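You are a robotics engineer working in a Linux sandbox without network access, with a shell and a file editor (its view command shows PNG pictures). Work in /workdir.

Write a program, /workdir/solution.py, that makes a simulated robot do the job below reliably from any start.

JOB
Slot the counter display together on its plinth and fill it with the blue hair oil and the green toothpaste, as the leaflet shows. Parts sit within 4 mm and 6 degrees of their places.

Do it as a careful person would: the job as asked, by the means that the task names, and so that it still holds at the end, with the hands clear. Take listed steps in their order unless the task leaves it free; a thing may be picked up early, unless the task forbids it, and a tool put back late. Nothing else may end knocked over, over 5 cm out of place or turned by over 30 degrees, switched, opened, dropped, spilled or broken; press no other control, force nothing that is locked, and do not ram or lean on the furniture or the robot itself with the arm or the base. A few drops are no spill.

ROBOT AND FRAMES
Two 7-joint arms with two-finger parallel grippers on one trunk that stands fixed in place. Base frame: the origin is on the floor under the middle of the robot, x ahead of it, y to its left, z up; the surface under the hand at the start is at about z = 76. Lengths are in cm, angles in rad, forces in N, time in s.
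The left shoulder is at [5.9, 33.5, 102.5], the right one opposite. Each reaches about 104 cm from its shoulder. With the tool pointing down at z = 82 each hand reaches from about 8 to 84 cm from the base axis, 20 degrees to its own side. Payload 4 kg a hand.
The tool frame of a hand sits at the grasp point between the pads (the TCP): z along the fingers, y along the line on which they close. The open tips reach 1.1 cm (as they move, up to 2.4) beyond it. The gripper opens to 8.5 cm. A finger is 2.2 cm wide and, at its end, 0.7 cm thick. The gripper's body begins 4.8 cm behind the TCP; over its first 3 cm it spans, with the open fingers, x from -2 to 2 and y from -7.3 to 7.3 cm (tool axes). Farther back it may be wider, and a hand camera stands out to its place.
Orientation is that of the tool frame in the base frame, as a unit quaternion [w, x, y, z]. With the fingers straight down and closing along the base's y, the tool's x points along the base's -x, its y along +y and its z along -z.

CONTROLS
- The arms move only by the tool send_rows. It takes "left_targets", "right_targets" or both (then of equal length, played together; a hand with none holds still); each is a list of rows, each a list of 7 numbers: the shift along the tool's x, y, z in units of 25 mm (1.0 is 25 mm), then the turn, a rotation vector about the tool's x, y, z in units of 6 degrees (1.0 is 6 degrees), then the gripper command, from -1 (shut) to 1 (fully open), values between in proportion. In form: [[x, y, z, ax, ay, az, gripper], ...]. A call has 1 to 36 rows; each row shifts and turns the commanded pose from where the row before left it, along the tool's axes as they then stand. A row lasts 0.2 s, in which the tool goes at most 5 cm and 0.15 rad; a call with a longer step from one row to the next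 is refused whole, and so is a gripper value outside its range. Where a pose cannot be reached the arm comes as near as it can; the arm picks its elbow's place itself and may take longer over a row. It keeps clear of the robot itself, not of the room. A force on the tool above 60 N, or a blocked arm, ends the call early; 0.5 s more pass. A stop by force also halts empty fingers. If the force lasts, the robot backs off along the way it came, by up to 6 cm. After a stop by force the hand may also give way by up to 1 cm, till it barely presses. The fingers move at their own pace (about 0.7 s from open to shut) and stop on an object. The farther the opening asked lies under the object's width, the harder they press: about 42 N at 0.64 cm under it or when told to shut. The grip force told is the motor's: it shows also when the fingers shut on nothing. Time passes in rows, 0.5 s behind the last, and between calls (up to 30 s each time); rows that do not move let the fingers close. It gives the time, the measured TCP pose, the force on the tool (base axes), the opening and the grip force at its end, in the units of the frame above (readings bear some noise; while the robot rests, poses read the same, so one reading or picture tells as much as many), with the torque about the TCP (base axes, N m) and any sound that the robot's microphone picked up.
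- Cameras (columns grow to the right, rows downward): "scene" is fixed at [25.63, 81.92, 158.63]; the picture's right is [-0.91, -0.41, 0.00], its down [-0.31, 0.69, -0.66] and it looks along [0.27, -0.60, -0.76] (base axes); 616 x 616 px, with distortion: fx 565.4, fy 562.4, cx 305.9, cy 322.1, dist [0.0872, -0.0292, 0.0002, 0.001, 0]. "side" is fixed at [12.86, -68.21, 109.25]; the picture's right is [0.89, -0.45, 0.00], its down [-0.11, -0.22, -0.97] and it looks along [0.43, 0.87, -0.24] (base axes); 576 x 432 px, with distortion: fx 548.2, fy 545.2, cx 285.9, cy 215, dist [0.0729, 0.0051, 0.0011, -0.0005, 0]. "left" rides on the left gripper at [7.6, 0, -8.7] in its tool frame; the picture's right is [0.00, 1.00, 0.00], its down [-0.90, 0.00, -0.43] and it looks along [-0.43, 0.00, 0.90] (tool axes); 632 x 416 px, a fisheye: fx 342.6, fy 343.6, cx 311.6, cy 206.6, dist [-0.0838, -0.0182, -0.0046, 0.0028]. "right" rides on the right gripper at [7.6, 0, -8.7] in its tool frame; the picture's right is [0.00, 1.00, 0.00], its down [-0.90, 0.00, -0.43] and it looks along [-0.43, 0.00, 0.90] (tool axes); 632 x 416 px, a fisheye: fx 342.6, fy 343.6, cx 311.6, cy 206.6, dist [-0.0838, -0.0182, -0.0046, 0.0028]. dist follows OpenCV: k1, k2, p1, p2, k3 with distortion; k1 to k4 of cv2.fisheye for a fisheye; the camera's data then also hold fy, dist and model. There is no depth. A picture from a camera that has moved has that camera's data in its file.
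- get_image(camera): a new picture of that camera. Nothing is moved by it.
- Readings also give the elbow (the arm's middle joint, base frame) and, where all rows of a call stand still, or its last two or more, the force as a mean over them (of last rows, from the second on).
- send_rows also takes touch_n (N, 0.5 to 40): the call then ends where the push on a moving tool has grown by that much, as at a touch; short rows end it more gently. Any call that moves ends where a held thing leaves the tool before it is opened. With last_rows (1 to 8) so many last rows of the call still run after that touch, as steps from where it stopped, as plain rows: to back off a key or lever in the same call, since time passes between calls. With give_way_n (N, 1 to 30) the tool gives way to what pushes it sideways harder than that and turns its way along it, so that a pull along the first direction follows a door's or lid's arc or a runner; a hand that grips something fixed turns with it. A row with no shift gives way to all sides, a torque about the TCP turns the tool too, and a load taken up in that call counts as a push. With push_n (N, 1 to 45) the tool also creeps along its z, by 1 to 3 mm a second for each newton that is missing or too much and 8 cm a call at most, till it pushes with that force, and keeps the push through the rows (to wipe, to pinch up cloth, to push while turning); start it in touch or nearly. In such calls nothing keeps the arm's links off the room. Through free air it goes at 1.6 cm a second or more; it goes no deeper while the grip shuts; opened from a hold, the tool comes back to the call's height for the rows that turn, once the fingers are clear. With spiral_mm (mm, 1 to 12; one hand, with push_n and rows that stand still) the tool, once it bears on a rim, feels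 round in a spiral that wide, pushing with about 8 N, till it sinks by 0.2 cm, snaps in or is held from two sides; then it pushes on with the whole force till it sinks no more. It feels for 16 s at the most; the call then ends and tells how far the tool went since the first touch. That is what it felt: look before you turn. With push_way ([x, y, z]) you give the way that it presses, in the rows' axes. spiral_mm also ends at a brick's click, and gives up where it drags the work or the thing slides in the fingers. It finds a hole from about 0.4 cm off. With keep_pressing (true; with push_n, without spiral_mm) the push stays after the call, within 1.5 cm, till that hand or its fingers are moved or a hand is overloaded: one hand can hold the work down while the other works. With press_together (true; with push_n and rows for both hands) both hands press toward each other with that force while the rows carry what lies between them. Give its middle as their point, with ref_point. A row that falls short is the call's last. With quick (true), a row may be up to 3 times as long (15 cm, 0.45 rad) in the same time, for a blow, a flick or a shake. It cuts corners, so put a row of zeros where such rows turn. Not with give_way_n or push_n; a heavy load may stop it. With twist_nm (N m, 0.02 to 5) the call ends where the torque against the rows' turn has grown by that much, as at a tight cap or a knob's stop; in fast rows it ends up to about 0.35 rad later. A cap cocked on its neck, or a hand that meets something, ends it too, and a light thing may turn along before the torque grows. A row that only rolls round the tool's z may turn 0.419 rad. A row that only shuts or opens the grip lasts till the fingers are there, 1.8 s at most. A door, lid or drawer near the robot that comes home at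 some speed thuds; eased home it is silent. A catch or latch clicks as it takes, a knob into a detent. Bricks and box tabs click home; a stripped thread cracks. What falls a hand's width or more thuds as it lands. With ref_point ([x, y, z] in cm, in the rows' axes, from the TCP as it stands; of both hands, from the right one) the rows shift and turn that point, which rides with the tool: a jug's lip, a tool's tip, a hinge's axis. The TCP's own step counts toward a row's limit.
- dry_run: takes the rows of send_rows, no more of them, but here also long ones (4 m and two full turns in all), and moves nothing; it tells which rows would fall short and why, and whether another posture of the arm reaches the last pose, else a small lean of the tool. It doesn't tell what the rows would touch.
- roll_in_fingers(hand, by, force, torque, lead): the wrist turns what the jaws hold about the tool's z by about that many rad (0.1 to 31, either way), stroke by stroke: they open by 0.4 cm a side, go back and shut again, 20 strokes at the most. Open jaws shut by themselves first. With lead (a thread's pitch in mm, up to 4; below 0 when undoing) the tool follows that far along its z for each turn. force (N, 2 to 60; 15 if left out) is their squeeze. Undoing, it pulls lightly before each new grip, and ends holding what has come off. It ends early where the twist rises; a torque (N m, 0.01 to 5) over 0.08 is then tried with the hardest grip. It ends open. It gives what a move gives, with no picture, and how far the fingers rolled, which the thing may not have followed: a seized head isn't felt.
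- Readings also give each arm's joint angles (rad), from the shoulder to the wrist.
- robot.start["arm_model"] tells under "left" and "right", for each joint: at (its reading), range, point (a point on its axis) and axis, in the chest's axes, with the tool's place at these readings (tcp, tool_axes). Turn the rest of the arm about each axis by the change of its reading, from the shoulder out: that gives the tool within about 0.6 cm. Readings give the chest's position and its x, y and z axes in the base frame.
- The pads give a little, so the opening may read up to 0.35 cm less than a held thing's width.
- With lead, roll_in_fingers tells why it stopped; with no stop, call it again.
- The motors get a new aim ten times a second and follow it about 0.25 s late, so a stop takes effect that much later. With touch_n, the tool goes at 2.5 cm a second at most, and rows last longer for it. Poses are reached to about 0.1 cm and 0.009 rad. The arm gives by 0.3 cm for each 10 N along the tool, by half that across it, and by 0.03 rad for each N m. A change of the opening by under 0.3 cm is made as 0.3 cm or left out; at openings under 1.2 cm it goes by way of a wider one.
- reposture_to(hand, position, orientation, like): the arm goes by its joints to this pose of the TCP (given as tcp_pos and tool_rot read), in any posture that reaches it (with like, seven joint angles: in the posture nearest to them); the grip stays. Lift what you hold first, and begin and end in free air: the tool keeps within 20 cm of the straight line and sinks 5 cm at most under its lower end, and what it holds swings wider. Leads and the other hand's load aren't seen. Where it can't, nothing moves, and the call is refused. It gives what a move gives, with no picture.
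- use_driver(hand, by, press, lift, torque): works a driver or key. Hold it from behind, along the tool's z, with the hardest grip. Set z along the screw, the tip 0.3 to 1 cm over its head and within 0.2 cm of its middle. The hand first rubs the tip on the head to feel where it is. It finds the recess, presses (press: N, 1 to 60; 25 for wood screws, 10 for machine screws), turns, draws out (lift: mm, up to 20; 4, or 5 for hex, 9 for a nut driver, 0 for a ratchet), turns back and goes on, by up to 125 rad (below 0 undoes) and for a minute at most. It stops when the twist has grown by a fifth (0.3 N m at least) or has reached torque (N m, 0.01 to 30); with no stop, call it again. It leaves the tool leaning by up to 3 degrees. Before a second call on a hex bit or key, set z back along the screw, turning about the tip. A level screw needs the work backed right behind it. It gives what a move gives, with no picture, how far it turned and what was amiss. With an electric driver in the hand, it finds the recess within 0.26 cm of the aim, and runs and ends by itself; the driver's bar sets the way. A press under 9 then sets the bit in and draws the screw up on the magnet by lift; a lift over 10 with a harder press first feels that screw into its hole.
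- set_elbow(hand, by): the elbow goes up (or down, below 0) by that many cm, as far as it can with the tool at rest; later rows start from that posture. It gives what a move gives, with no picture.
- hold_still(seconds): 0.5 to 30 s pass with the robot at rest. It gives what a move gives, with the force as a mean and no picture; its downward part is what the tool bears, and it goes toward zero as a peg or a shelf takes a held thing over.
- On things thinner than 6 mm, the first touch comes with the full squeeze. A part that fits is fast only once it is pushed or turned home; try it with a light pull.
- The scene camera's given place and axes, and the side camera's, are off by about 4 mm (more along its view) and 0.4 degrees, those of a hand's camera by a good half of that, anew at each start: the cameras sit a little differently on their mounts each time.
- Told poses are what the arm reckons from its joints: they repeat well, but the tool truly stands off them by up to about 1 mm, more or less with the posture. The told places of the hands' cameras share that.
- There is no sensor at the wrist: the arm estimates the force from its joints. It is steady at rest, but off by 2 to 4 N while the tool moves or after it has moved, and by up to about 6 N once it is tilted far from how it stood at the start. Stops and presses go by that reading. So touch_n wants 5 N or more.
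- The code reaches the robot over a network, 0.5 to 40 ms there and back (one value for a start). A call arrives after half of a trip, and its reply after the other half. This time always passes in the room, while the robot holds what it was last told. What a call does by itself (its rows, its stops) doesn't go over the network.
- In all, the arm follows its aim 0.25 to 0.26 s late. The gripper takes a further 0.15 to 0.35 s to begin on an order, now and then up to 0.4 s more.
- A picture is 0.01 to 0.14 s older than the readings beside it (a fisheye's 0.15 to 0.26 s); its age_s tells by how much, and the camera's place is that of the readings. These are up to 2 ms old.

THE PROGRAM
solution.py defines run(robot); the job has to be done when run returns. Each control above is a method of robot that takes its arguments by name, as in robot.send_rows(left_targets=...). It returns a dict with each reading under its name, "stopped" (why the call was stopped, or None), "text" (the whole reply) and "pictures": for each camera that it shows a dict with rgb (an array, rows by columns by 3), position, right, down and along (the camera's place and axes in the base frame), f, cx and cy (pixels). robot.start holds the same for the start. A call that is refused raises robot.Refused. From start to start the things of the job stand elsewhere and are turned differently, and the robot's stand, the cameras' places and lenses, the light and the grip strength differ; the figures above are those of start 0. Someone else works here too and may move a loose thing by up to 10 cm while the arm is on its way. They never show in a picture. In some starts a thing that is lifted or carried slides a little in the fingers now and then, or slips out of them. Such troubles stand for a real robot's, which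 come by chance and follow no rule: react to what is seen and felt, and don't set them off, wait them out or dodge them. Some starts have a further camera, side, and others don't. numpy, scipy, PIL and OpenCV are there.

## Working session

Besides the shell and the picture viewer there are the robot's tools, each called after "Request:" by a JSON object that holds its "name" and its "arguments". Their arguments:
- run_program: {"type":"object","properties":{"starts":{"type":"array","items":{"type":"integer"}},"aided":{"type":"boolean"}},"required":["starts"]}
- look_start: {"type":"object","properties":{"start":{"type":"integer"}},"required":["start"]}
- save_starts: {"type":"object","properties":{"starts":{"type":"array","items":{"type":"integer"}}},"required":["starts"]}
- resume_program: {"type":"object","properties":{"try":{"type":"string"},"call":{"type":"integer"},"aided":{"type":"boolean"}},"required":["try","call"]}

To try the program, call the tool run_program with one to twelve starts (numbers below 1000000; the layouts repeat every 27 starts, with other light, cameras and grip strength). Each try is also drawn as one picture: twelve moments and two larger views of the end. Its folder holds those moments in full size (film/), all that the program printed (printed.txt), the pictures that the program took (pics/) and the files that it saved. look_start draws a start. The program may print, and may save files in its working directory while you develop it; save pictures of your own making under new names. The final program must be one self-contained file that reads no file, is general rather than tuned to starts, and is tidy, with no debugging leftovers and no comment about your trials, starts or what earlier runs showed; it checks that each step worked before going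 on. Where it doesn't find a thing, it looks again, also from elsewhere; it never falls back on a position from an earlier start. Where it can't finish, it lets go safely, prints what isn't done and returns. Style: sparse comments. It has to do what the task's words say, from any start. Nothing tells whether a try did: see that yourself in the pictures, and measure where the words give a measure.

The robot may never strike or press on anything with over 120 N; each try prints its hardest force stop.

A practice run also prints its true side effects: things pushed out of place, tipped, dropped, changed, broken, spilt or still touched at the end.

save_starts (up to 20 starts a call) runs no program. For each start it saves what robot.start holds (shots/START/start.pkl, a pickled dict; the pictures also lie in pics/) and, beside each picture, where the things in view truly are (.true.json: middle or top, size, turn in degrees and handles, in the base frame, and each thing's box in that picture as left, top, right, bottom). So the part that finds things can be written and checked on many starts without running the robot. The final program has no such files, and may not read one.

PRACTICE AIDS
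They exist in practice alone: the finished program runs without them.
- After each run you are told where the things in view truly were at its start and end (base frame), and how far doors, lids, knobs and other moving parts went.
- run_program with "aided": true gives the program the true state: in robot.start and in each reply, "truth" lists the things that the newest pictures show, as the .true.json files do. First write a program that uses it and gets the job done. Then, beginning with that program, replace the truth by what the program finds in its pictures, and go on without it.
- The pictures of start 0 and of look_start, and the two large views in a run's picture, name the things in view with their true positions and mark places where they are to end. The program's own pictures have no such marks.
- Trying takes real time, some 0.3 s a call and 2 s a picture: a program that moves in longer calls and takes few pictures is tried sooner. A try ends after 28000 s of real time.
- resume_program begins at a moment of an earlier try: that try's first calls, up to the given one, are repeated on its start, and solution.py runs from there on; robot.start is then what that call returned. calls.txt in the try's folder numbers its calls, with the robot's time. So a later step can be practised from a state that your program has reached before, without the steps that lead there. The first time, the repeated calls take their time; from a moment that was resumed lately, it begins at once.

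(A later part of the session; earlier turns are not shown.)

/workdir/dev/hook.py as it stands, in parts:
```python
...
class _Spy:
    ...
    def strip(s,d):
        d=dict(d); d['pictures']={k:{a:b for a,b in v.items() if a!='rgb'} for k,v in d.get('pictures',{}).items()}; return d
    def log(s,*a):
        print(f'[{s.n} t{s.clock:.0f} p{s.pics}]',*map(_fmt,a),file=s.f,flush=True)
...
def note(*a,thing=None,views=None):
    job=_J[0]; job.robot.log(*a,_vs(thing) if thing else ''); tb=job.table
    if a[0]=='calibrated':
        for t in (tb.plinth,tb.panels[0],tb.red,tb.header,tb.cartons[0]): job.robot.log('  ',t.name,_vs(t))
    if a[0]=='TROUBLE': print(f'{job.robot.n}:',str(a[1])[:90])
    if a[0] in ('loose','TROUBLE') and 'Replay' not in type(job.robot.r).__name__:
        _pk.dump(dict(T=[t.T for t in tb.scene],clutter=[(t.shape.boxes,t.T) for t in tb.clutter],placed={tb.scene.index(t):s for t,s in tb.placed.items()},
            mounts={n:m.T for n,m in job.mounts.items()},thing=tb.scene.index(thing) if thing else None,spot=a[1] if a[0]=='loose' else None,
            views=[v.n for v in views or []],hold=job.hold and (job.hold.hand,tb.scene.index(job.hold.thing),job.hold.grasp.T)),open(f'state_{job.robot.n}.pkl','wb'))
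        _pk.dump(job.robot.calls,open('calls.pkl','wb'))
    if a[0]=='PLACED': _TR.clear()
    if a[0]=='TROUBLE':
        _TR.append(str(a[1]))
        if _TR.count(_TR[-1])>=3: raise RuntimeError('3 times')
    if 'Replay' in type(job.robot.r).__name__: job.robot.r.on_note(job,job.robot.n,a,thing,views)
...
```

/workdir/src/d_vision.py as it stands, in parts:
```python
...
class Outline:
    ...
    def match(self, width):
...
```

Request:
{"name": "run_program", "arguments": {"starts": [5,6,7,16], "aided": true}}

```text
start 5: the program ran to its end; ended at 548 s after 324 calls; force stops 0; side effects: none; picture: runs/011_start5/film.png
truly, at the start (base frame, cm): display plinth middle [58.0, 27.3, 77.1], turned -103.0 degrees; blue side panel middle [59.8, 59.2, 84.8], turned -118.0 degrees; blue side panel middle [56.0, 52.2, 84.8], turned -118.0 degrees; red shelf middle [50.7, -6.5, 77.8], turned -95.0 degrees; yellow shelf middle [58.3, -7.2, 77.8], turned -95.0 degrees; header card middle [43.3, 54.2, 80.2], turned -85.0 degrees; blue hair oil bottle middle [68.0, 4.0, 81.8], turned -94.0 degrees; green toothpaste carton middle [74.0, 3.6, 82.1], turned -94.0 degrees; blue hair oil bottle middle [67.7, -0.8, 81.8], turned -94.0 degrees; green toothpaste carton middle [73.7, -1.2, 82.1], turned -94.0 degrees; blue hair oil bottle middle [67.3, -5.6, 81.8], turned -94.0 degrees; green toothpaste carton middle [73.3, -6.0, 82.1], turned -94.0 degrees; blue hair oil bottle middle [67.0, -10.3, 81.8], turned -94.0 degrees; green toothpaste carton middle [73.0, -10.8, 82.1], turned -94.0 degrees; blue hair oil bottle middle [66.6, -15.1, 81.8], turned -94.0 degrees; green toothpaste carton middle [72.6, -15.6, 82.1], turned -94.0 degrees
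truly, at the end (base frame, cm): display plinth middle [58.0, 27.3, 77.1], turned -103.0 degrees; blue side panel middle [60.4, 37.8, 84.8], turned -103.0 degrees; blue side panel middle [55.5, 16.8, 84.8], turned -103.0 degrees; red shelf middle [54.7, 28.1, 81.4], turned -103.0 degrees; yellow shelf middle [59.6, 27.0, 83.4], turned -103.0 degrees; header card middle [43.3, 54.2, 80.2], turned -85.0 degrees; blue hair oil bottle middle [68.0, 4.0, 81.8], turned -94.0 degrees; green toothpaste carton middle [81.6, 3.4, 76.9], turned -167.0 degrees; blue hair oil bottle middle [67.7, -0.8, 81.8], turned -94.0 degrees; green toothpaste carton middle [67.0, 33.5, 80.8], turned -104.0 degrees; blue hair oil bottle middle [67.3, -5.6, 81.8], turned -94.0 degrees; green toothpaste carton middle [65.8, 11.5, 76.9], turned -59.0 degrees; blue hair oil bottle middle [67.0, -10.3, 81.8], turned -94.0 degrees; green toothpaste carton middle [73.0, -10.8, 82.1], turned -94.0 degrees; blue hair oil bottle middle [66.6, -15.1, 81.8], turned -94.0 degrees; green toothpaste carton middle [72.6, -15.6, 82.1], turned -94.0 degrees
237: the toothpaste carton slipped out of the fingers
285: the toothpaste carton slipped out of the fingers
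324: the toothpaste carton slipped out of the fingers
CRASH eError('3 times')
                              ^^^^^^^^^^^^^^^^^^^^^^^^^^^^^
RuntimeError: 3 times

start 6: the program ran to its end; ended at 1570 s after 934 calls; force stops 0; side effects: cd oil0 is still touched; picture: runs/011_start6/film.png
truly, at the start (base frame, cm): display plinth middle [41.1, 25.1, 77.1], turned -12.0 degrees; blue side panel middle [49.0, 52.8, 84.8], turned -97.0 degrees; blue side panel middle [48.1, 44.9, 84.8], turned -97.0 degrees; red shelf middle [38.1, -1.0, 77.8], turned -92.0 degrees; yellow shelf middle [45.7, -1.3, 77.8], turned -92.0 degrees; header card middle [32.9, 50.3, 80.2], turned -75.0 degrees; blue hair oil bottle middle [54.5, 4.6, 81.8], turned -87.0 degrees; green toothpaste carton middle [60.5, 4.9, 82.1], turned -87.0 degrees; blue hair oil bottle middle [54.8, -0.2, 81.8], turned -87.0 degrees; green toothpaste carton middle [60.8, 0.2, 82.1], turned -87.0 degrees; blue hair oil bottle middle [55.1, -5.0, 81.8], turned -87.0 degrees; green toothpaste carton middle [61.0, -4.6, 82.1], turned -87.0 degrees; blue hair oil bottle middle [55.3, -9.8, 81.8], turned -87.0 degrees; green toothpaste carton middle [61.3, -9.4, 82.1], turned -87.0 degrees; blue hair oil bottle middle [55.6, -14.6, 81.8], turned -87.0 degrees; green toothpaste carton middle [61.6, -14.2, 82.1], turned -87.0 degrees
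truly, at the end (base frame, cm): display plinth middle [41.1, 25.1, 77.1], turned -12.0 degrees; blue side panel middle [51.7, 22.9, 84.8], turned -12.0 degrees; blue side panel middle [30.5, 27.4, 84.8], turned -12.0 degrees; red shelf middle [40.3, 21.9, 81.4], turned -12.0 degrees; yellow shelf middle [41.5, 26.9, 83.4], turned -12.0 degrees; header card middle [32.9, 50.3, 80.2], turned -75.0 degrees; blue hair oil bottle middle [41.8, 2.5, 92.7], turned 180.0 degrees; green toothpaste carton middle [48.8, 25.4, 83.7], turned -12.0 degrees; blue hair oil bottle middle [54.8, -0.2, 81.8], turned -87.0 degrees; green toothpaste carton middle [45.2, 26.1, 83.7], turned -12.0 degrees; blue hair oil bottle middle [55.1, -5.0, 81.8], turned -87.0 degrees; green toothpaste carton middle [41.5, 26.9, 83.7], turned 168.0 degrees; blue hair oil bottle middle [55.3, -9.8, 81.8], turned -87.0 degrees; green toothpaste carton middle [37.8, 27.7, 83.7], turned 168.0 degrees; blue hair oil bottle middle [55.6, -14.6, 81.8], turned -87.0 degrees; green toothpaste carton middle [34.0, 28.4, 83.7], turned 169.0 degrees
215: the toothpaste carton slipped out of the fingers
283: the toothpaste carton slipped out of the fingers
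400: the toothpaste carton slipped out of the fingers
451: the toothpaste carton slipped out of the fingers
605: the toothpaste carton does not go in
647: could not find the toothpaste carton
681: could not find the toothpaste carton
813: the hair oil bottle did not stay in its place
850: the hair oil bottle is not where it was
894: the fingers did not get hold of the hair oil bottle
914: the fingers did not get hold of the hair oil bottle
934: the fingers did not get hold of the hair oil bottle
CRASH eError('3 times')
                              ^^^^^^^^^^^^^^^^^^^^^^^^^^^^^
RuntimeError: 3 times

start 7: the program ran to its end; ended at 2403 s after 1423 calls; force stops 18, the hardest at 74 N; side effects: cd oil4 on the floor; picture: runs/011_start7/film.png
truly, at the start (base frame, cm): display plinth middle [49.5, 20.2, 77.1], turned 31.0 degrees; blue side panel middle [51.2, 52.6, 84.8], turned -73.0 degrees; blue side panel middle [53.5, 45.0, 84.8], turned -73.0 degrees; red shelf middle [41.8, -14.5, 77.8], turned -88.0 degrees; yellow shelf middle [49.4, -14.2, 77.8], turned -88.0 degrees; header card middle [37.3, 48.4, 80.2], turned -95.0 degrees; blue hair oil bottle middle [60.9, -0.3, 81.8], turned -88.0 degrees; green toothpaste carton middle [66.9, -0.1, 82.1], turned -88.0 degrees; blue hair oil bottle middle [61.0, -5.1, 81.8], turned -88.0 degrees; green toothpaste carton middle [67.0, -4.9, 82.1], turned -88.0 degrees; blue hair oil bottle middle [61.2, -9.9, 81.8], turned -88.0 degrees; green toothpaste carton middle [67.2, -9.7, 82.1], turned -88.0 degrees; blue hair oil bottle middle [61.4, -14.7, 81.8], turned -88.0 degrees; green toothpaste carton middle [67.4, -14.5, 82.1], turned -88.0 degrees; blue hair oil bottle middle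 [61.5, -19.5, 81.8], turned -88.0 degrees; green toothpaste carton middle [67.5, -19.3, 82.1], turned -88.0 degrees
truly, at the end (base frame, cm): display plinth middle [49.5, 20.2, 77.1], turned 31.0 degrees; blue side panel middle [58.7, 25.8, 84.8], turned -149.0 degrees; blue side panel middle [40.2, 14.7, 84.8], turned -149.0 degrees; red shelf middle [47.6, 23.2, 81.5], turned -149.0 degrees; yellow shelf middle [49.3, 20.8, 83.4], turned -149.0 degrees; header card middle [37.3, 48.4, 80.2], turned -95.0 degrees; blue hair oil bottle middle [50.6, 25.8, 83.5], turned 31.0 degrees; green toothpaste carton middle [55.8, 24.7, 83.3], turned -149.0 degrees; blue hair oil bottle middle [53.8, 27.7, 83.5], turned 31.0 degrees; green toothpaste carton middle [52.4, 22.7, 83.3], turned -150.0 degrees; blue hair oil bottle middle [47.4, 23.8, 83.5], turned 31.0 degrees; green toothpaste carton middle [49.5, 20.3, 82.9], turned -149.0 degrees; blue hair oil bottle middle [51.3, -2.1, 76.9], turned -99.0 degrees; green toothpaste carton middle [47.0, 17.2, 82.1], turned 31.0 degrees; blue hair oil bottle middle [24.6, 59.8, 0.9], turned 44.0 degrees; green toothpaste carton middle [43.7, 15.2, 82.1], turned 31.0 degrees
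truly, parts that move: spray bottle trigger turns from 0 (shut) to 20 (open) degrees: -0 at the start, -0 to -0 on the way, -0 at the end; red dispenser tape roll turns from 0 (shut) to 360 (open) degrees: -0 at the start, -0 to -0 on the way, -0 at the end
346: the toothpaste carton slipped out of the fingers
473: the hair oil bottle slipped out of the fingers
624: the hair oil bottle slipped out of the fingers
716: the hands cannot pass the hair oil bottle on
766: the hair oil bottle slipped out of the fingers
927: lost sight of the hair oil bottle in the fingers
1015: lost sight of the hair oil bottle in the fingers
1070: the left hand did not get to the display
1297: the left hand did not get to the display
1344: could not find the hair oil bottle
1382: could not find the hair oil bottle
1423: could not find the hair oil bottle
CRASH eError('3 times')
                              ^^^^^^^^^^^^^^^^^^^^^^^^^^^^^
RuntimeError: 3 times

start 16: the program ran to its end; ended at 1459 s after 861 calls; force stops 0; side effects: none; picture: runs/011_start16/film.png
truly, at the start (base frame, cm): display plinth middle [45.9, 24.9, 77.1], turned 153.0 degrees; blue side panel middle [56.3, 51.9, 84.8], turned -98.0 degrees; blue side panel middle [55.2, 44.0, 84.8], turned -98.0 degrees; red shelf middle [40.9, -5.0, 77.8], turned -90.0 degrees; yellow shelf middle [48.5, -5.0, 77.8], turned -90.0 degrees; header card middle [39.7, 51.8, 80.2], turned -76.0 degrees; blue hair oil bottle middle [59.3, 2.4, 81.8], turned -72.0 degrees; green toothpaste carton middle [65.0, 4.3, 82.1], turned -72.0 degrees; blue hair oil bottle middle [60.8, -2.1, 81.8], turned -72.0 degrees; green toothpaste carton middle [66.5, -0.3, 82.1], turned -72.0 degrees; blue hair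 oil bottle middle [62.3, -6.7, 81.8], turned -72.0 degrees; green toothpaste carton middle [68.0, -4.8, 82.1], turned -72.0 degrees; blue hair oil bottle middle [63.8, -11.3, 81.8], turned -72.0 degrees; green toothpaste carton middle [69.5, -9.4, 82.1], turned -72.0 degrees; blue hair oil bottle middle [65.3, -15.8, 81.8], turned -72.0 degrees; green toothpaste carton middle [71.0, -13.9, 82.1], turned -72.0 degrees
truly, at the end (base frame, cm): display plinth middle [45.9, 24.9, 77.1], turned 153.0 degrees; blue side panel middle [55.6, 20.0, 84.8], turned -27.0 degrees; blue side panel middle [36.3, 29.7, 84.8], turned -27.0 degrees; red shelf middle [44.3, 21.9, 81.4], turned -27.0 degrees; yellow shelf middle [46.8, 26.4, 83.4], turned -27.0 degrees; header card middle [39.7, 51.8, 80.2], turned -76.0 degrees; blue hair oil bottle middle [51.1, 18.4, 83.4], turned -27.0 degrees; green toothpaste carton middle [53.5, 23.0, 83.7], turned -27.0 degrees; blue hair oil bottle middle [47.6, 20.2, 83.4], turned -26.0 degrees; green toothpaste carton middle [50.1, 24.7, 83.7], turned 153.0 degrees; blue hair oil bottle middle [61.9, 11.6, 76.9], turned -19.0 degrees; green toothpaste carton middle [46.8, 26.3, 83.7], turned 153.0 degrees; blue hair oil bottle middle [50.2, -0.6, 76.9], turned -36.0 degrees; green toothpaste carton middle [43.4, 28.1, 83.7], turned 153.0 degrees; blue hair oil bottle middle [44.5, 10.8, 77.2], turned -25.0 degrees; green toothpaste carton middle [39.9, 29.8, 83.7], turned -27.0 degrees
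428: the hair oil bottle slipped out of the fingers
475: the hair oil bottle did not stay in its place
515: the hair oil bottle is not where it was
627: the hair oil bottle did not stay in its place
677: the hair oil bottle slipped out of the fingers
719: the hair oil bottle slipped out of the fingers
779: lost sight of the hair oil bottle in the fingers
861: the hair oil bottle slipped out of the fingers
CRASH eError('3 times')
                              ^^^^^^^^^^^^^^^^^^^^^^^^^^^^^
RuntimeError: 3 times
```

```bash
cd /workdir && sed -i "s/if _TR.count(_TR\[-1\])>=3:/if _TR.count(_TR[-1])>=3 and 'slipped' not in _TR[-1]:/" dev/hook.py && cat > dev/lg.py <<'E'
#!/usr/bin/env python3
"""lg RUN lo hi [all]: compact log"""
import sys,re,glob
r,_,st=sys.argv[1].partition('_'); lo,hi=map(int,sys.argv[2:4]); full=len(sys.argv)>4
for l in open(glob.glob(f'/workdir/runs/{int(r):03d}_start{st}')[0]+'/log.txt'):
    m=re.match(r'\[(\d+) t\d+ p\d+\] (.*)',l)
    if not m: print(l.rstrip()[:150]) if lo<=n<=hi and full else None; continue
    n,t=int(m[1]),m[2].strip()
    if not lo<=n<=hi: continue
    if not full:
        if re.match('bearers|watch|seated|before grip None|entry 0|SOUND',t): continue
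        if t.startswith('confirm') and float(t.split()[-2])>=.6: continue
    for a,b in (('toothpaste ',''),('hair oil ',''),('(1 is at the shoulder); ',''),('hand would fall short: ',''),('the ',''),('.00','0'),('stopped in row','row')): t=t.replace(a,b)
    t=re.sub(r'row \d+(, \d+)+','rows',t)
    print(n,t[:95 if t.startswith('dry') else 230])
E
chmod +x dev/lg.py; dev/lg.py 11_6 205 940
```

```text
207 gripped 2.07 4.30 [-.50 .50 .80] | T 60.5 5.1 82.1 y-87 t1 d[-.06 -.04 .08] 0.7
214 FORCED DROP carton 12 19
214 travel left [48.96 25.26 97.27] dropped
215 TROUBLE carton slipped out of fingers
228 spot [52.50 24.50 890]
232 spot [52.50 240 88.50]
232 loose [52.50 240 88.50] [.60] [.74 .67 .47] | T 52.4 23.3 87.0 y-9 t33 d[-.05 .06 .10] 1.4 myt32
233 plan carton left 2 1.47 [0 0 9.60] [0 .14 -.99] 79.09 True
244 gripped 2.07 3.90 [0 2.30 .80] | T 52.3 23.3 87.0 y-8 t33 d[-.05 .04 .09] -0.3 myt33
244 way out [0 0 0]
250 load <-.03 .18 .03|0.7 0.3 -0.2> .93 90.74 [.97 .98 .97] | T 48.9 25.4 92.2 y-11 t1 d[-.15 .05 .13] -0.3
254 load <-.02 -0 .02|0.2 0.0 -0.1> .86 88.70 [.93 .93 .94] | T 48.9 25.3 89.9 y-12 t0 d[-.17 .03 .11] 0.2
257 down None .04 [-.10 2.80 5.30] | T 48.8 25.4 83.7 y-12 t1 d[-.09 .08 .09] 0.2
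259 load <.02 0 .02|-0.5 0.4 -0.1> .73 73.28 [.75 .88 .54] | T 48.8 25.4 83.7 y-12 t1 d[-.13 .05 .06] 0.6
263 PLACED carton 2 | T 48.7 25.4 83.7 y-12 t0 d[-.09 .06 -.03] 0.6
264 plan carton left 1 .18 [0 0 9.60] [-0 -0 -10] 124.50 True
275 gripped 1.87 4.20 [2.90 .40 1.90] | T 60.7 0.2 82.1 y-87 t1 d[-.10 -.05 .12] 0.3
282 FORCED DROP carton 4 19
282 travel left [44.93 26.15 102.78] dropped
283 TROUBLE carton slipped out of fingers
297 spot [610 0 850]
301 spot [610 .50 810]
301 loose [610 .50 810] [.57] [.46 .37 .29] | T 60.8 0.2 82.1 y-86 t0 d[.15 -.08 2.28] -4.8
305 spot [610 .50 810]
305 loose [610 .50 810] [.62 .59] [.43 .34 .31 .82 .83 .54] | T 60.8 0.2 82.1 y-86 t0 d[.12 .01 -0] -0.9
316 plan carton left 1 .18 [0 0 9.60] [-0 0 -10] 124.38 True
327 gripped 1.87 40 [-1.30 .70 2.40] | T 60.7 0.2 82.1 y-87 t1 d[-.02 -.01 0] 0.2
333 load <-.05 .14 -.01|0.3 0.1 0.2> .89 55.59 [.91 .88 .97] | T 45.2 26.2 97.7 y-12 t1 d[-.17 -.17 .04] 0.0
337 load <-.03 .03 -0|0.4 0.2 0.0> .75 68.43 [.96 .95 .96] | T 45.1 26.1 90.1 y-12 t0 d[-.14 -.09 -.05] -0.0
340 down None -.07 [0 10 1.60] | T 45.2 26.1 83.7 y-12 t0 d[-.20 -.12 0] -0.0
342 load <.03 -0 .02|-0.0 0.2 0.0> .43 28.81 [.74 .77 .57] | T 45.2 26.1 83.7 y-12 t0 d[-.14 -.14 -0] -0.0
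346 PLACED carton 1 | T 45.2 26.1 83.7 y-12 t0 d[-.12 -.13 .07] 0.1
347 plan carton left 0 .63 [0 0 9.60] [.14 0 -.99] 304.99 True
358 gripped 1.87 4.50 [1.20 1.30 .70] | T 61.1 -4.6 82.1 y-87 t0 d[.02 -.10 .13] 0.1
364 load <.14 .12 .10|0.3 -0.5 0.3> .89 76.80 [.86 .82 .91] | T 41.4 26.8 95.5 y168 t0 d[0 -.11 .25] -0.1
368 load <-.03 .03 .04|0.2 -0.7 0.2> .84 69.39 [.78 .72 .84] | T 41.4 27.0 89.8 y168 t1 d[-.08 -.16 .25] -0.3
374 down touch@26 .19 [-.80 -.30 2.40] | T 41.3 27.0 83.7 y168 t2 d[-.04 -.18 .25] -0.1
376 load <-0 -.01 0|0.0 0.1 -0.0> .78 90 [.81 .83 .65] | T 41.3 27.0 83.7 y168 t2 d[-.03 -.17 .25] -0.1
380 PLACED carton 0 | T 41.5 26.9 83.7 y168 t0 d[-.11 -.10 .11] 0.0
381 plan carton left -1 .84 [0 0 9.60] [.28 -0 -.96] 305.02 True
392 gripped 1.87 4.60 [.50 2.20 2.10] | T 61.4 -9.4 82.1 y-87 t1 d[-.02 -.05 .12] -0.0
399 FORCED DROP carton 12 26
399 travel left [37.92 27.47 100.85] dropped
400 TROUBLE carton slipped out of fingers
413 spot [52.50 11.50 76.50]
417 spot [52.50 11.50 76.50]
417 loose [52.50 11.50 76.50] [.70] [.80 .73 .68] | T 53.8 14.3 76.9 y156 t90 d[.03 .09 -.04] -7.2 myt89
418 plan carton left None 2.42 [0 0 8.40] [-10 0 -0] 90.26 True
429 gripped 2.07 8.80 [.10 1.90 1.50] | T 53.8 14.3 77.0 y155 t90 d[.27 .42 -.22] -5.0 myt90
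429 way out [0 0 0]
431 meet right [0 0 3.40] [0 10 -0] False [39.77 1.24 95.66] [-.12 -.71 -.70] [-.12 .71 -.70]
440 load <.44 .01 -.30|0.1 -0.7 0.8> .68 218.54 [.69 .53 .54] | T 42.0 0.3 94.2 y100 t100 d[.13 .01 .01] -18.9 myt81
440 load wide <.41 .16 -.24|3.5 -0.7 1.1> .65 230.58 [.73 .62 .64] | T 42.0 0.3 94.2 y100 t100 d[.13 .04 -.10] -17.9 myt81
446 gripped 1.99 2.60 [-10 -1.10 -.50] | T 42.0 0.3 94.2 y100 t100 d[.15 .04 -.09] -17.9 myt81
447 STOPPED send_rows row 1 (right hand): held thing left tool; commanded pose is now measured one
451 TROUBLE carton slipped out of fingers
464 spot [40.50 40 780]
468 spot [40.50 40 780]
468 loose [40.50 40 780] [.70] [.77 .64 .50] | T 43.9 4.7 77.5 y-75 t95 d[.10 .15 -.06] 70.5 myt84
475 plan carton left -1 4.11 [0 0 9.60] [-.53 0 -.85] 269.24 True
487 gripped 2.07 8.90 [.70 -2.10 0] | T 43.9 4.7 77.5 y-75 t95 d[-.12 -.01 -.10] 69.2 myt84
487 way out [0 0 0]
493 load <.01 -.04 .03|-1.0 0.0 0.5> .67 112.12 [.72 .60 .75] | T 37.9 27.8 95.7 y-101 t179 d[-.14 .04 .08] 89.4 myt1
497 load <.01 .01 0|-0.2 1.1 0.2> .57 74.17 [.67 .62 .58] | T 37.8 27.6 90.0 y-101 t180 d[-.05 -.06 .09] 88.9 myt1
499 down touch@7 5.48 [0 .10 30] | T 37.7 27.6 89.2 y-101 t178 d[-.01 -.08 .05] 89.0 myt0
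507 load <.13 .02 -.16|0.3 -0.5 -0.2> .63 120.55 [.57 .58 .50] | T 37.8 27.6 90.0 y-101 t178 d[.05 -.08 .09] 89.5 myt1
507 load wide <.07 .06 -.11|5.4 -0.3 6.4> .79 121.08 [.65 .65 .65] | T 37.8 27.6 90.0 y-101 t178 d[-.02 -.07 .08] 81.2 myt1
508 entry 1 <.03 0 5.94|-0.1 0.1 0.1> [.90 0 -.60] | T 37.7 27.6 89.6 y-93 t179 d[.04 -.06 .10] 81.2 myt0
509 down touch@7 5.57 [.70 .50 1.30] | T 37.6 27.7 89.2 y-93 t179 d[.09 -.13 .13] 81.2 myt0
515 load <0 .06 -0|0.8 -0.6 -0.6> .80 102.86 [.60 .66 .56] | T 33.9 28.4 92.1 y-93 t179 d[-0 -.09 .17] 81.4 myt1
519 load <0 -.02 -.01|-0.0 -0.3 -0.2> .78 103.38 [.64 .67 .61] | T 34.1 28.4 90.0 y-93 t179 d[0 -.02 .09] 81.4 myt0
521 down touch@7 5.52 [.10 2.10 10] | T 34.1 28.4 89.2 y-93 t179 d[.02 -.03 .12] 80.9 myt0
529 load <.06 -.03 -.08|-0.3 -0.5 -0.1> .79 153.70 [.64 .66 .61] | T 34.0 28.4 90.0 y-93 t179 d[.06 -.08 .13] 81.3 myt1
529 load wide <-.01 -.01 -.02|0.3 0.2 0.6> .78 155.31 [.63 .65 .62] | T 34.0 28.4 90.0 y-93 t179 d[.03 -.09 .12] 80.4 myt0
533 entry 1 <-.01 -.04 5.88|-0.3 0.0 0.2> [1.20 2.50 1.40] | T 34.0 28.4 89.5 y-93 t179 d[.04 -.05 .16] 81.2 myt0
534 down touch@7 5.55 [-1.50 2.20 2.90] | T 34.0 28.4 89.2 y-93 t179 d[.06 -.06 .14] 81.2 myt0
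540 load <.04 .01 -.04|-0.6 -0.1 -0.1> .84 155.21 [.67 .69 .67] | T 34.1 28.6 89.9 y-93 t179 d[.01 -.09 .15] 81.5 myt0
541 entry 2 <-.05 .14 5.90|0.1 0.2 -0.0> [20 1.80 2.20] | T 34.0 28.6 89.5 y-93 t180 d[.02 -.12 .17] 81.0 myt0
542 down touch@7 5.60 [1.40 2.20 30] | T 34.0 28.6 89.2 y-93 t180 d[.04 -.15 .17] 81.0 myt0
548 load <.04 .01 -.01|-0.1 -0.5 -0.3> .78 155.84 [.66 .69 .64] | T 33.9 28.3 89.9 y-93 t180 d[.11 -.06 .14] 81.4 myt1
553 entry 3 <.07 -.17 5.97|0.1 -0.1 -0.1> [.20 -10 -.10] | T 34.0 28.2 89.6 y-94 t179 d[.07 -.07 .14] 81.9 myt0
554 down touch@6 5.57 [1.40 1.20 1.80] | T 33.9 28.3 89.2 y-94 t179 d[.12 -.09 .14] 81.8 myt0
560 load <.03 -.02 -.02|0.1 -0.3 -0.2> .80 153.16 [.66 .67 .63] | T 34.2 28.4 89.9 y-93 t179 d[.03 -.10 .19] 81.6 myt0
561 entry 4 <.17 -.01 5.86|0.2 0.2 -0.1> [.10 .70 .60] | T 34.1 28.4 89.5 y-94 t179 d[.12 -.11 .13] 82.0 myt0
562 down touch@6 5.58 [.90 1.10 3.40] | T 34.1 28.4 89.2 y-94 t179 d[.13 -.06 .15] 82.1 myt0
568 load <.02 .01 -.01|-0.1 -0.1 0.0> .79 153.72 [.65 .65 .63] | T 33.8 28.4 89.9 y-94 t178 d[.08 -.09 .15] 82.1 myt0
570 entry 5 <-.12 -.04 5.92|0.1 -0.4 -0.1> [.90 1.10 1.20] | T 33.8 28.4 89.5 y-94 t178 d[.10 -.08 .18] 82.0 myt0
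571 down touch@6 5.61 [-.80 1.50 10] | T 33.9 28.4 89.2 y-94 t178 d[.05 -.05 .17] 82.0 myt0
577 load <-.03 .01 .02|0.0 0.3 -0.0> .81 153.52 [.67 .69 .65] | T 34.1 28.6 89.9 y-94 t179 d[.06 -.11 .15] 82.1 myt0
579 entry 6 <.20 .22 5.91|0.1 -0.0 0.0> [.40 .20 1.20] | T 34.2 28.6 89.5 y-94 t179 d[.07 -.09 .18] 82.1 myt0
580 down touch@7 5.59 [.20 .30 1.60] | T 34.2 28.6 89.2 y-94 t179 d[.07 -.08 .16] 82.1 myt0
586 load <.01 -.02 -.02|-0.0 -0.3 -0.1> .81 152.70 [.66 .68 .66] | T 33.7 28.3 89.9 y-94 t179 d[.13 -.06 .16] 82.2 myt0
587 entry 7 <-.16 -.19 5.82|-0.2 -0.0 0.2> [-.50 -.60 2.10] | T 33.8 28.3 89.4 y-94 t178 d[.05 -.09 .20] 82.2 myt0
588 down touch@6 5.57 [.50 2.20 2.80] | T 33.8 28.2 89.2 y-94 t178 d[.08 -0 .15] 82.2 myt0
594 load <.02 0 -.01|0.0 0.1 0.2> .80 153.78 [.66 .66 .63] | T 34.1 28.2 89.9 y-94 t178 d[.06 -.08 .17] 81.5 myt0
595 entry 8 <.18 -.14 5.91|0.1 0.0 -0.1> [.80 0 10] | T 34.1 28.2 89.6 y-94 t179 d[.10 -.03 .08] 82.0 myt0
596 down touch@6 5.56 [.50 -.40 3.90] | T 34.1 28.2 89.2 y-94 t179 d[.09 -.06 .13] 82.0 myt0
602 load <-.02 .02 .02|-0.1 0.2 0.0> .78 154.28 [.63 .65 .61] | T 33.8 28.6 89.9 y-94 t179 d[.08 -.13 .16] 82.0 myt0
602 load wide <-.05 .03 .04|0.2 0.5 0.4> .80 155.24 [.63 .66 .62] | T 33.8 28.6 89.9 y-94 t179 d[.06 -.14 .15] 81.5 myt1
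603 entry 9 <-.18 .21 5.97|0.1 0.2 -0.1> [-.40 .90 2.60] | T 33.8 28.6 89.6 y-93 t179 d[.13 -.04 .13] 81.0 myt0
604 down touch@7 5.57 [-.10 1.30 2.70] | T 33.9 28.6 89.2 y-93 t179 d[.04 -.06 .13] 81.0 myt0
605 TROUBLE carton does not go in
607 travel left [61.54 -9.70 92.11] no clear way
626 spot [61.50 -9.50 81.50]
630 spot [61.50 -9.50 850]
630 loose [61.50 -9.50 850] [.55 .53] [.40 .38 .50 .61 .60 .50] | T 61.3 -9.5 82.1 y3 t180 d[.17 -.10 .19] -88.6 myt1
637 spot [61.50 -9.50 840]
637 loose [61.50 -9.50 840] [.59] [.51 .43 .45] | T 61.3 -9.5 82.1 y3 t180 d[.11 -.02 2.69] 0.1 myt0
643 spot [61.50 -9.50 830]
643 loose [61.50 -9.50 830] [.63] [.46 .46 .50] | T 61.3 -9.5 82.1 y3 t180 d[.12 -.02 2.22] 0.7 myt0
647 spot [61.50 -9.50 830]
647 loose [61.50 -9.50 830] [.65] [.42 .44 .48] | T 61.3 -9.5 82.1 y3 t180 d[.12 -.02 2.23] 0.1 myt1
647 TROUBLE could not find carton
660 spot [61.50 -9.50 81.50]
664 spot [61.50 -9.50 850]
664 loose [61.50 -9.50 850] [.55 .53] [.39 .36 .51 .60 .59 .42] | T 61.3 -9.5 82.1 y3 t180 d[.16 -.10 .19] -88.6 myt1
671 spot [61.50 -9.50 83.50]
671 loose [61.50 -9.50 83.50] [.58] [.51 .33 .43] | T 61.3 -9.5 82.1 y3 t180 d[.12 -.01 2.24] 0.8 myt0
677 spot [61.50 -9.50 830]
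677 loose [61.50 -9.50 830] [.63] [.42 .42 .49] | T 61.3 -9.5 82.1 y3 t180 d[.11 -.01 2.25] 0.3 myt1
681 spot [61.50 -9.50 830]
681 loose [61.50 -9.50 830] [.65] [.40 .42 .29] | T 61.3 -9.5 82.1 y3 t180 d[.15 -.11 2.27] -88.3 myt1
681 TROUBLE could not find carton
694 spot [61.50 -9.50 81.50]
698 spot [61.50 -9.50 850]
698 loose [61.50 -9.50 850] [.54 .53] [.52 .52 .42 .92 .56 .59] | T 61.3 -9.5 82.1 y3 t180 d[.12 -.04 .05] -0.3 myt0
714 plan carton left -1 .97 [0 0 9.60] [-.28 -0 -.96] 45.56 True
725 gripped 1.87 3.50 [1.10 .70 1.20] | T 61.3 -9.4 82.1 y3 t179 d[-.02 -.03 .04] -0.1 myt0
731 load <-.03 .12 -.02|0.4 -0.2 0.0> .92 84.68 [.84 .79 .89] | T 37.7 27.9 95.8 y168 t179 d[-.05 -.16 .10] -0.7 myt1
735 load <-.05 .02 0|0.2 -0.6 0.0> .92 61.57 [.78 .78 .74] | T 37.8 27.7 90.0 y168 t180 d[-.12 -.14 .07] 0.1 myt1
740 down None .04 [.60 -.70 6.60] | T 37.9 27.7 83.7 y168 t180 d[-.18 -.16 .09] 0.1 myt0
742 load <-.01 .02 -0|0.1 0.2 -0.3> .52 22.82 [.85 .82 .65] | T 37.9 27.7 83.7 y168 t180 d[-.17 -.18 .10] 0.3 myt0
746 PLACED carton -1 | T 37.8 27.7 83.7 y168 t180 d[-.04 -.18 .05] 0.3 myt0
747 plan carton left -2 1.37 [0 0 9.60] [.41 -0 -.91] 305.51 True
758 gripped 1.87 4.60 [2.10 3.60 2.10] | T 61.7 -14.2 82.1 y-87 t1 d[-.06 -.03 .10] 0.2
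764 load <-.01 .15 -.02|0.9 1.4 0.0> .79 108.32 [.77 .75 .74] | T 34.1 28.4 95.8 y168 t1 d[.10 -.13 .15] -0.4
768 load <-.03 -.03 -.01|-0.2 -0.3 0.0> .90 68.46 [.78 .78 .74] | T 34.0 28.5 90.0 y169 t1 d[.07 -.13 .08] -0.9
774 down None .04 [.10 .20 5.30] | T 34.1 28.4 83.7 y169 t0 d[-.03 -.15 .12] -0.9
776 load <-.03 0 -.01|-0.0 0.2 0.0> .80 80 [.91 .92 .84] | T 34.1 28.4 83.7 y169 t0 d[-.04 -.15 .14] -0.9
780 PLACED carton -2 | T 34.0 28.3 83.7 y169 t0 d[.03 -.09 .10] -0.7
781 plan bottle left 2 .16 [0 0 9.60] [0 -0 -10] 33.98 True
792 gripped 1.48 17.30 [-.70 .70 .20] | T 54.5 4.7 81.9 y-87 t1 d[-.05 .01 .09] 0.4
798 load <-.01 .13 -.01|0.5 0.1 0.1> .71 45.79 [.83 .83 .82] | T 47.8 20.2 89.8 y-12 t1 d[-.19 -.06 .18] 0.1
802 load <-.01 .01 -.01|0.1 0.1 0.0> .65 46.87 [.83 .85 .80] | T 47.8 20.4 87.5 y-12 t1 d[-.17 -0 .16] 0.1
807 down touch@20 .24 [.50 .10 10] | T 47.8 20.5 83.5 y-11 t0 d[-.15 -.10 .11] -0.4
809 load <-.01 .04 -.02|-0.1 0.2 0.0> .63 49.10 [.81 .84 .75] | T 47.8 20.5 83.5 y-11 t0 d[-.19 -.09 .13] -0.4
813 confirm bottle 1 <.03 .12 .01|-0.1 0.0 0.0> .49 61.46
813 confirm bottle 1 <.05 .09 .04|-0.4 -0.1 0.0> .55 61.69
813 TROUBLE bottle did not stay in its place
826 spot [47.50 20.50 840]
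830 spot [480 20.50 840]
830 loose [480 20.50 840] [.37 .33 .32] [.45 .46 .36 .41 .40 .39 .43 .38 .46 .60 .43 .44 .31 .50 .36 .54 .44 .33 .39 .63 .44 .51 .47 .55] | T 47.8 20.5 83.4 y-12 t0 d[.10 -.31 -3.51] 0.5
834 spot [480 20.50 840]
834 loose [480 20.50 840] [.39 .36 .36] [.40 .46 .36 .43 .37 .46 .37 .42 .42 .48 .28 .38 .27 .36 .35 .37 .32 .43 .34 .42 .32 .41 .29 .53] | T 47.8 20.5 83.4 y-12 t0 d[1.02 -1.23 -2.97] 1.7
839 spot [47.50 20.50 840]
839 loose [47.50 20.50 840] [.38 .36 .36] [.41 .47 .54 .39 .38 .48 .33 .39 .45 .51 .51 .50 .33 .41 .48 .33 .51 .52 .55 .46 .52 .42 .35 .50] | T 47.8 20.5 83.4 y-12 t0 d[-.08 -.06 .14] -7.5
843 spot [480 20.50 840]
843 loose [480 20.50 840] [.32 .30 .30] [.41 .49 .32 .38 .35 .39 .37 .35 .55 .49 .34 .58 .29 .40 .52 .37 .52 .55 .55 .43 .51 .48 .37 .54] | T 47.8 20.5 83.4 y-12 t0 d[-.23 -.39 -4.04] -69.5
844 plan bottle left None .59 [0 0 1.70] [0 -0 10] 292.41 True
850 confirm bottle 1 <-0 .31 -0|-0.0 -0.0 -0.0> .45 21.92
850 confirm bottle 1 <-.01 .34 .04|-0.0 -0.0 -0.2> .46 21.94
850 TROUBLE bottle is not where it was
864 spot [47.50 20.50 840]
868 spot [480 20.50 840]
868 loose [480 20.50 840] [.32 .31 .31] [.55 .51 .39 .62 .64 .63 .61 .38 .33 .35 .32 .43 .36 .35 .34 .45 .55 .51 .52 .66 .58 .59 .63 .50] | T 47.8 20.5 83.4 y-12 t0 d[-.11 -.16 -3.03] 2.5
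869 plan bottle left None .04 [0 0 1.70] [-0 .26 .97] 107.28 True
874 confirm bottle 1 <-.01 -.01 0|-0.0 0.1 -0.3> .59 48.41
880 gripped 2.77 17.80 [.40 .70 1.70] | T 47.7 20.5 83.5 y-11 t1 d[-.03 -.32 -3.11] 1.0
880 way out [-.05 .13 30]
882 meet right [0 0 9.60] [0 .64 -.77] True [49.63 4.95 95.39] [.12 -.89 -.45] [.12 .89 -.45]
891 load <-.28 -.01 -.12|0.0 -2.1 -1.9> .42 201.50 [.33 .28 .29] | T 49.8 3.5 94.7 y-1 t76 d[.28 -2.81 -.81] 2.2 myt104
891 load wide <-.36 -.03 -.62|-2.7 -46.0 0.2> .46 140.88 [.51 .39 .60] | T 49.8 3.5 94.7 y-1 t76 d[.63 -.71 -2.78] -0.7 myt146
891 confirm bottle 1 <0 -0 0|0.1 0.1 -0.1> .46 142.40
891 confirm bottle 1 <-0 -.04 .04|2.3 -0.2 1.3> .46 120.66
893 STOPPED send_rows row 7 (right hand): arm was blocked (hand on something outside); commanded pose is now measured one
893 before grip row 7 (right hand): arm was blocked (hand on something outside); commanded pose is now measured one <4.04 .23 -4.61|1.4 -12.9 -1.1> | T 49.9 3.5 94.6 y-1 t76 d[.53 -.71 -2.68] -0.7 myt146
894 STOPPED send_rows row 3 (right hand): arm was blocked (forearm on something outside); commanded pose is now measured one
894 TROUBLE fingers did not get hold of bottle
897 meet right [0 0 9.60] [0 -.41 -.91] True [50.06 4.65 93.66] [.12 -.89 -.45] [.12 .89 -.45]
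906 load <.35 .05 -.33|3.5 -2.8 0.3> .48 123.03 [.62 .51 .50] | T 50.3 3.1 93.1 y179 t54 d[-.34 -2.06 .91] -0.9 myt84
906 load wide <.34 .01 -.33|3.1 -2.8 -0.4> .45 122.75 [.61 .47 .45] | T 50.3 3.1 93.1 y179 t54 d[-.34 -2.07 .91] -0.2 myt84
906 confirm bottle 1 <-.01 .01 .01|0.1 -0.1 -0.5> .47 123.06
906 confirm bottle 1 <.06 .02 0|0.4 -1.7 -1.6> .52 139.27
912 gripped .74 0 [-.70 -.60 2.70] | T 50.3 3.1 93.1 y179 t54 d[-.34 -2.07 .91] -0.2 myt84
914 TROUBLE fingers did not get hold of bottle
917 meet right [0 0 9.60] [0 -.28 -.96] True [41.91 4.14 93.46] [-.07 -.91 -.41] [-.07 .91 -.41]
926 load <.21 .05 .19|-3.2 1.0 -1.6> .43 118.64 [.64 .51 .53] | T 41.8 2.5 92.7 y180 t52 d[.36 -2.12 .94] 3.2 myt83
926 load wide <.21 .05 .19|-3.2 1.0 -1.6> .44 120.52 [.65 .52 .54] | T 41.8 2.5 92.7 y180 t52 d[.37 -2.12 .94] 3.2 myt83
926 confirm bottle 1 <0 -.01 -.01|-0.0 0.0 -0.1> .43 1190
926 confirm bottle 1 <.02 -.02 -0|-0.1 -0.1 -0.3> .42 121.23
932 gripped .70 .10 [-2.30 1.60 .30] | T 41.8 2.5 92.7 y180 t52 d[.37 -2.12 .94] 3.2 myt83
934 TROUBLE fingers did not get hold of bottle
934 Traceback (most recent call last):
934 END real 2100.50 cpu 358.49
```

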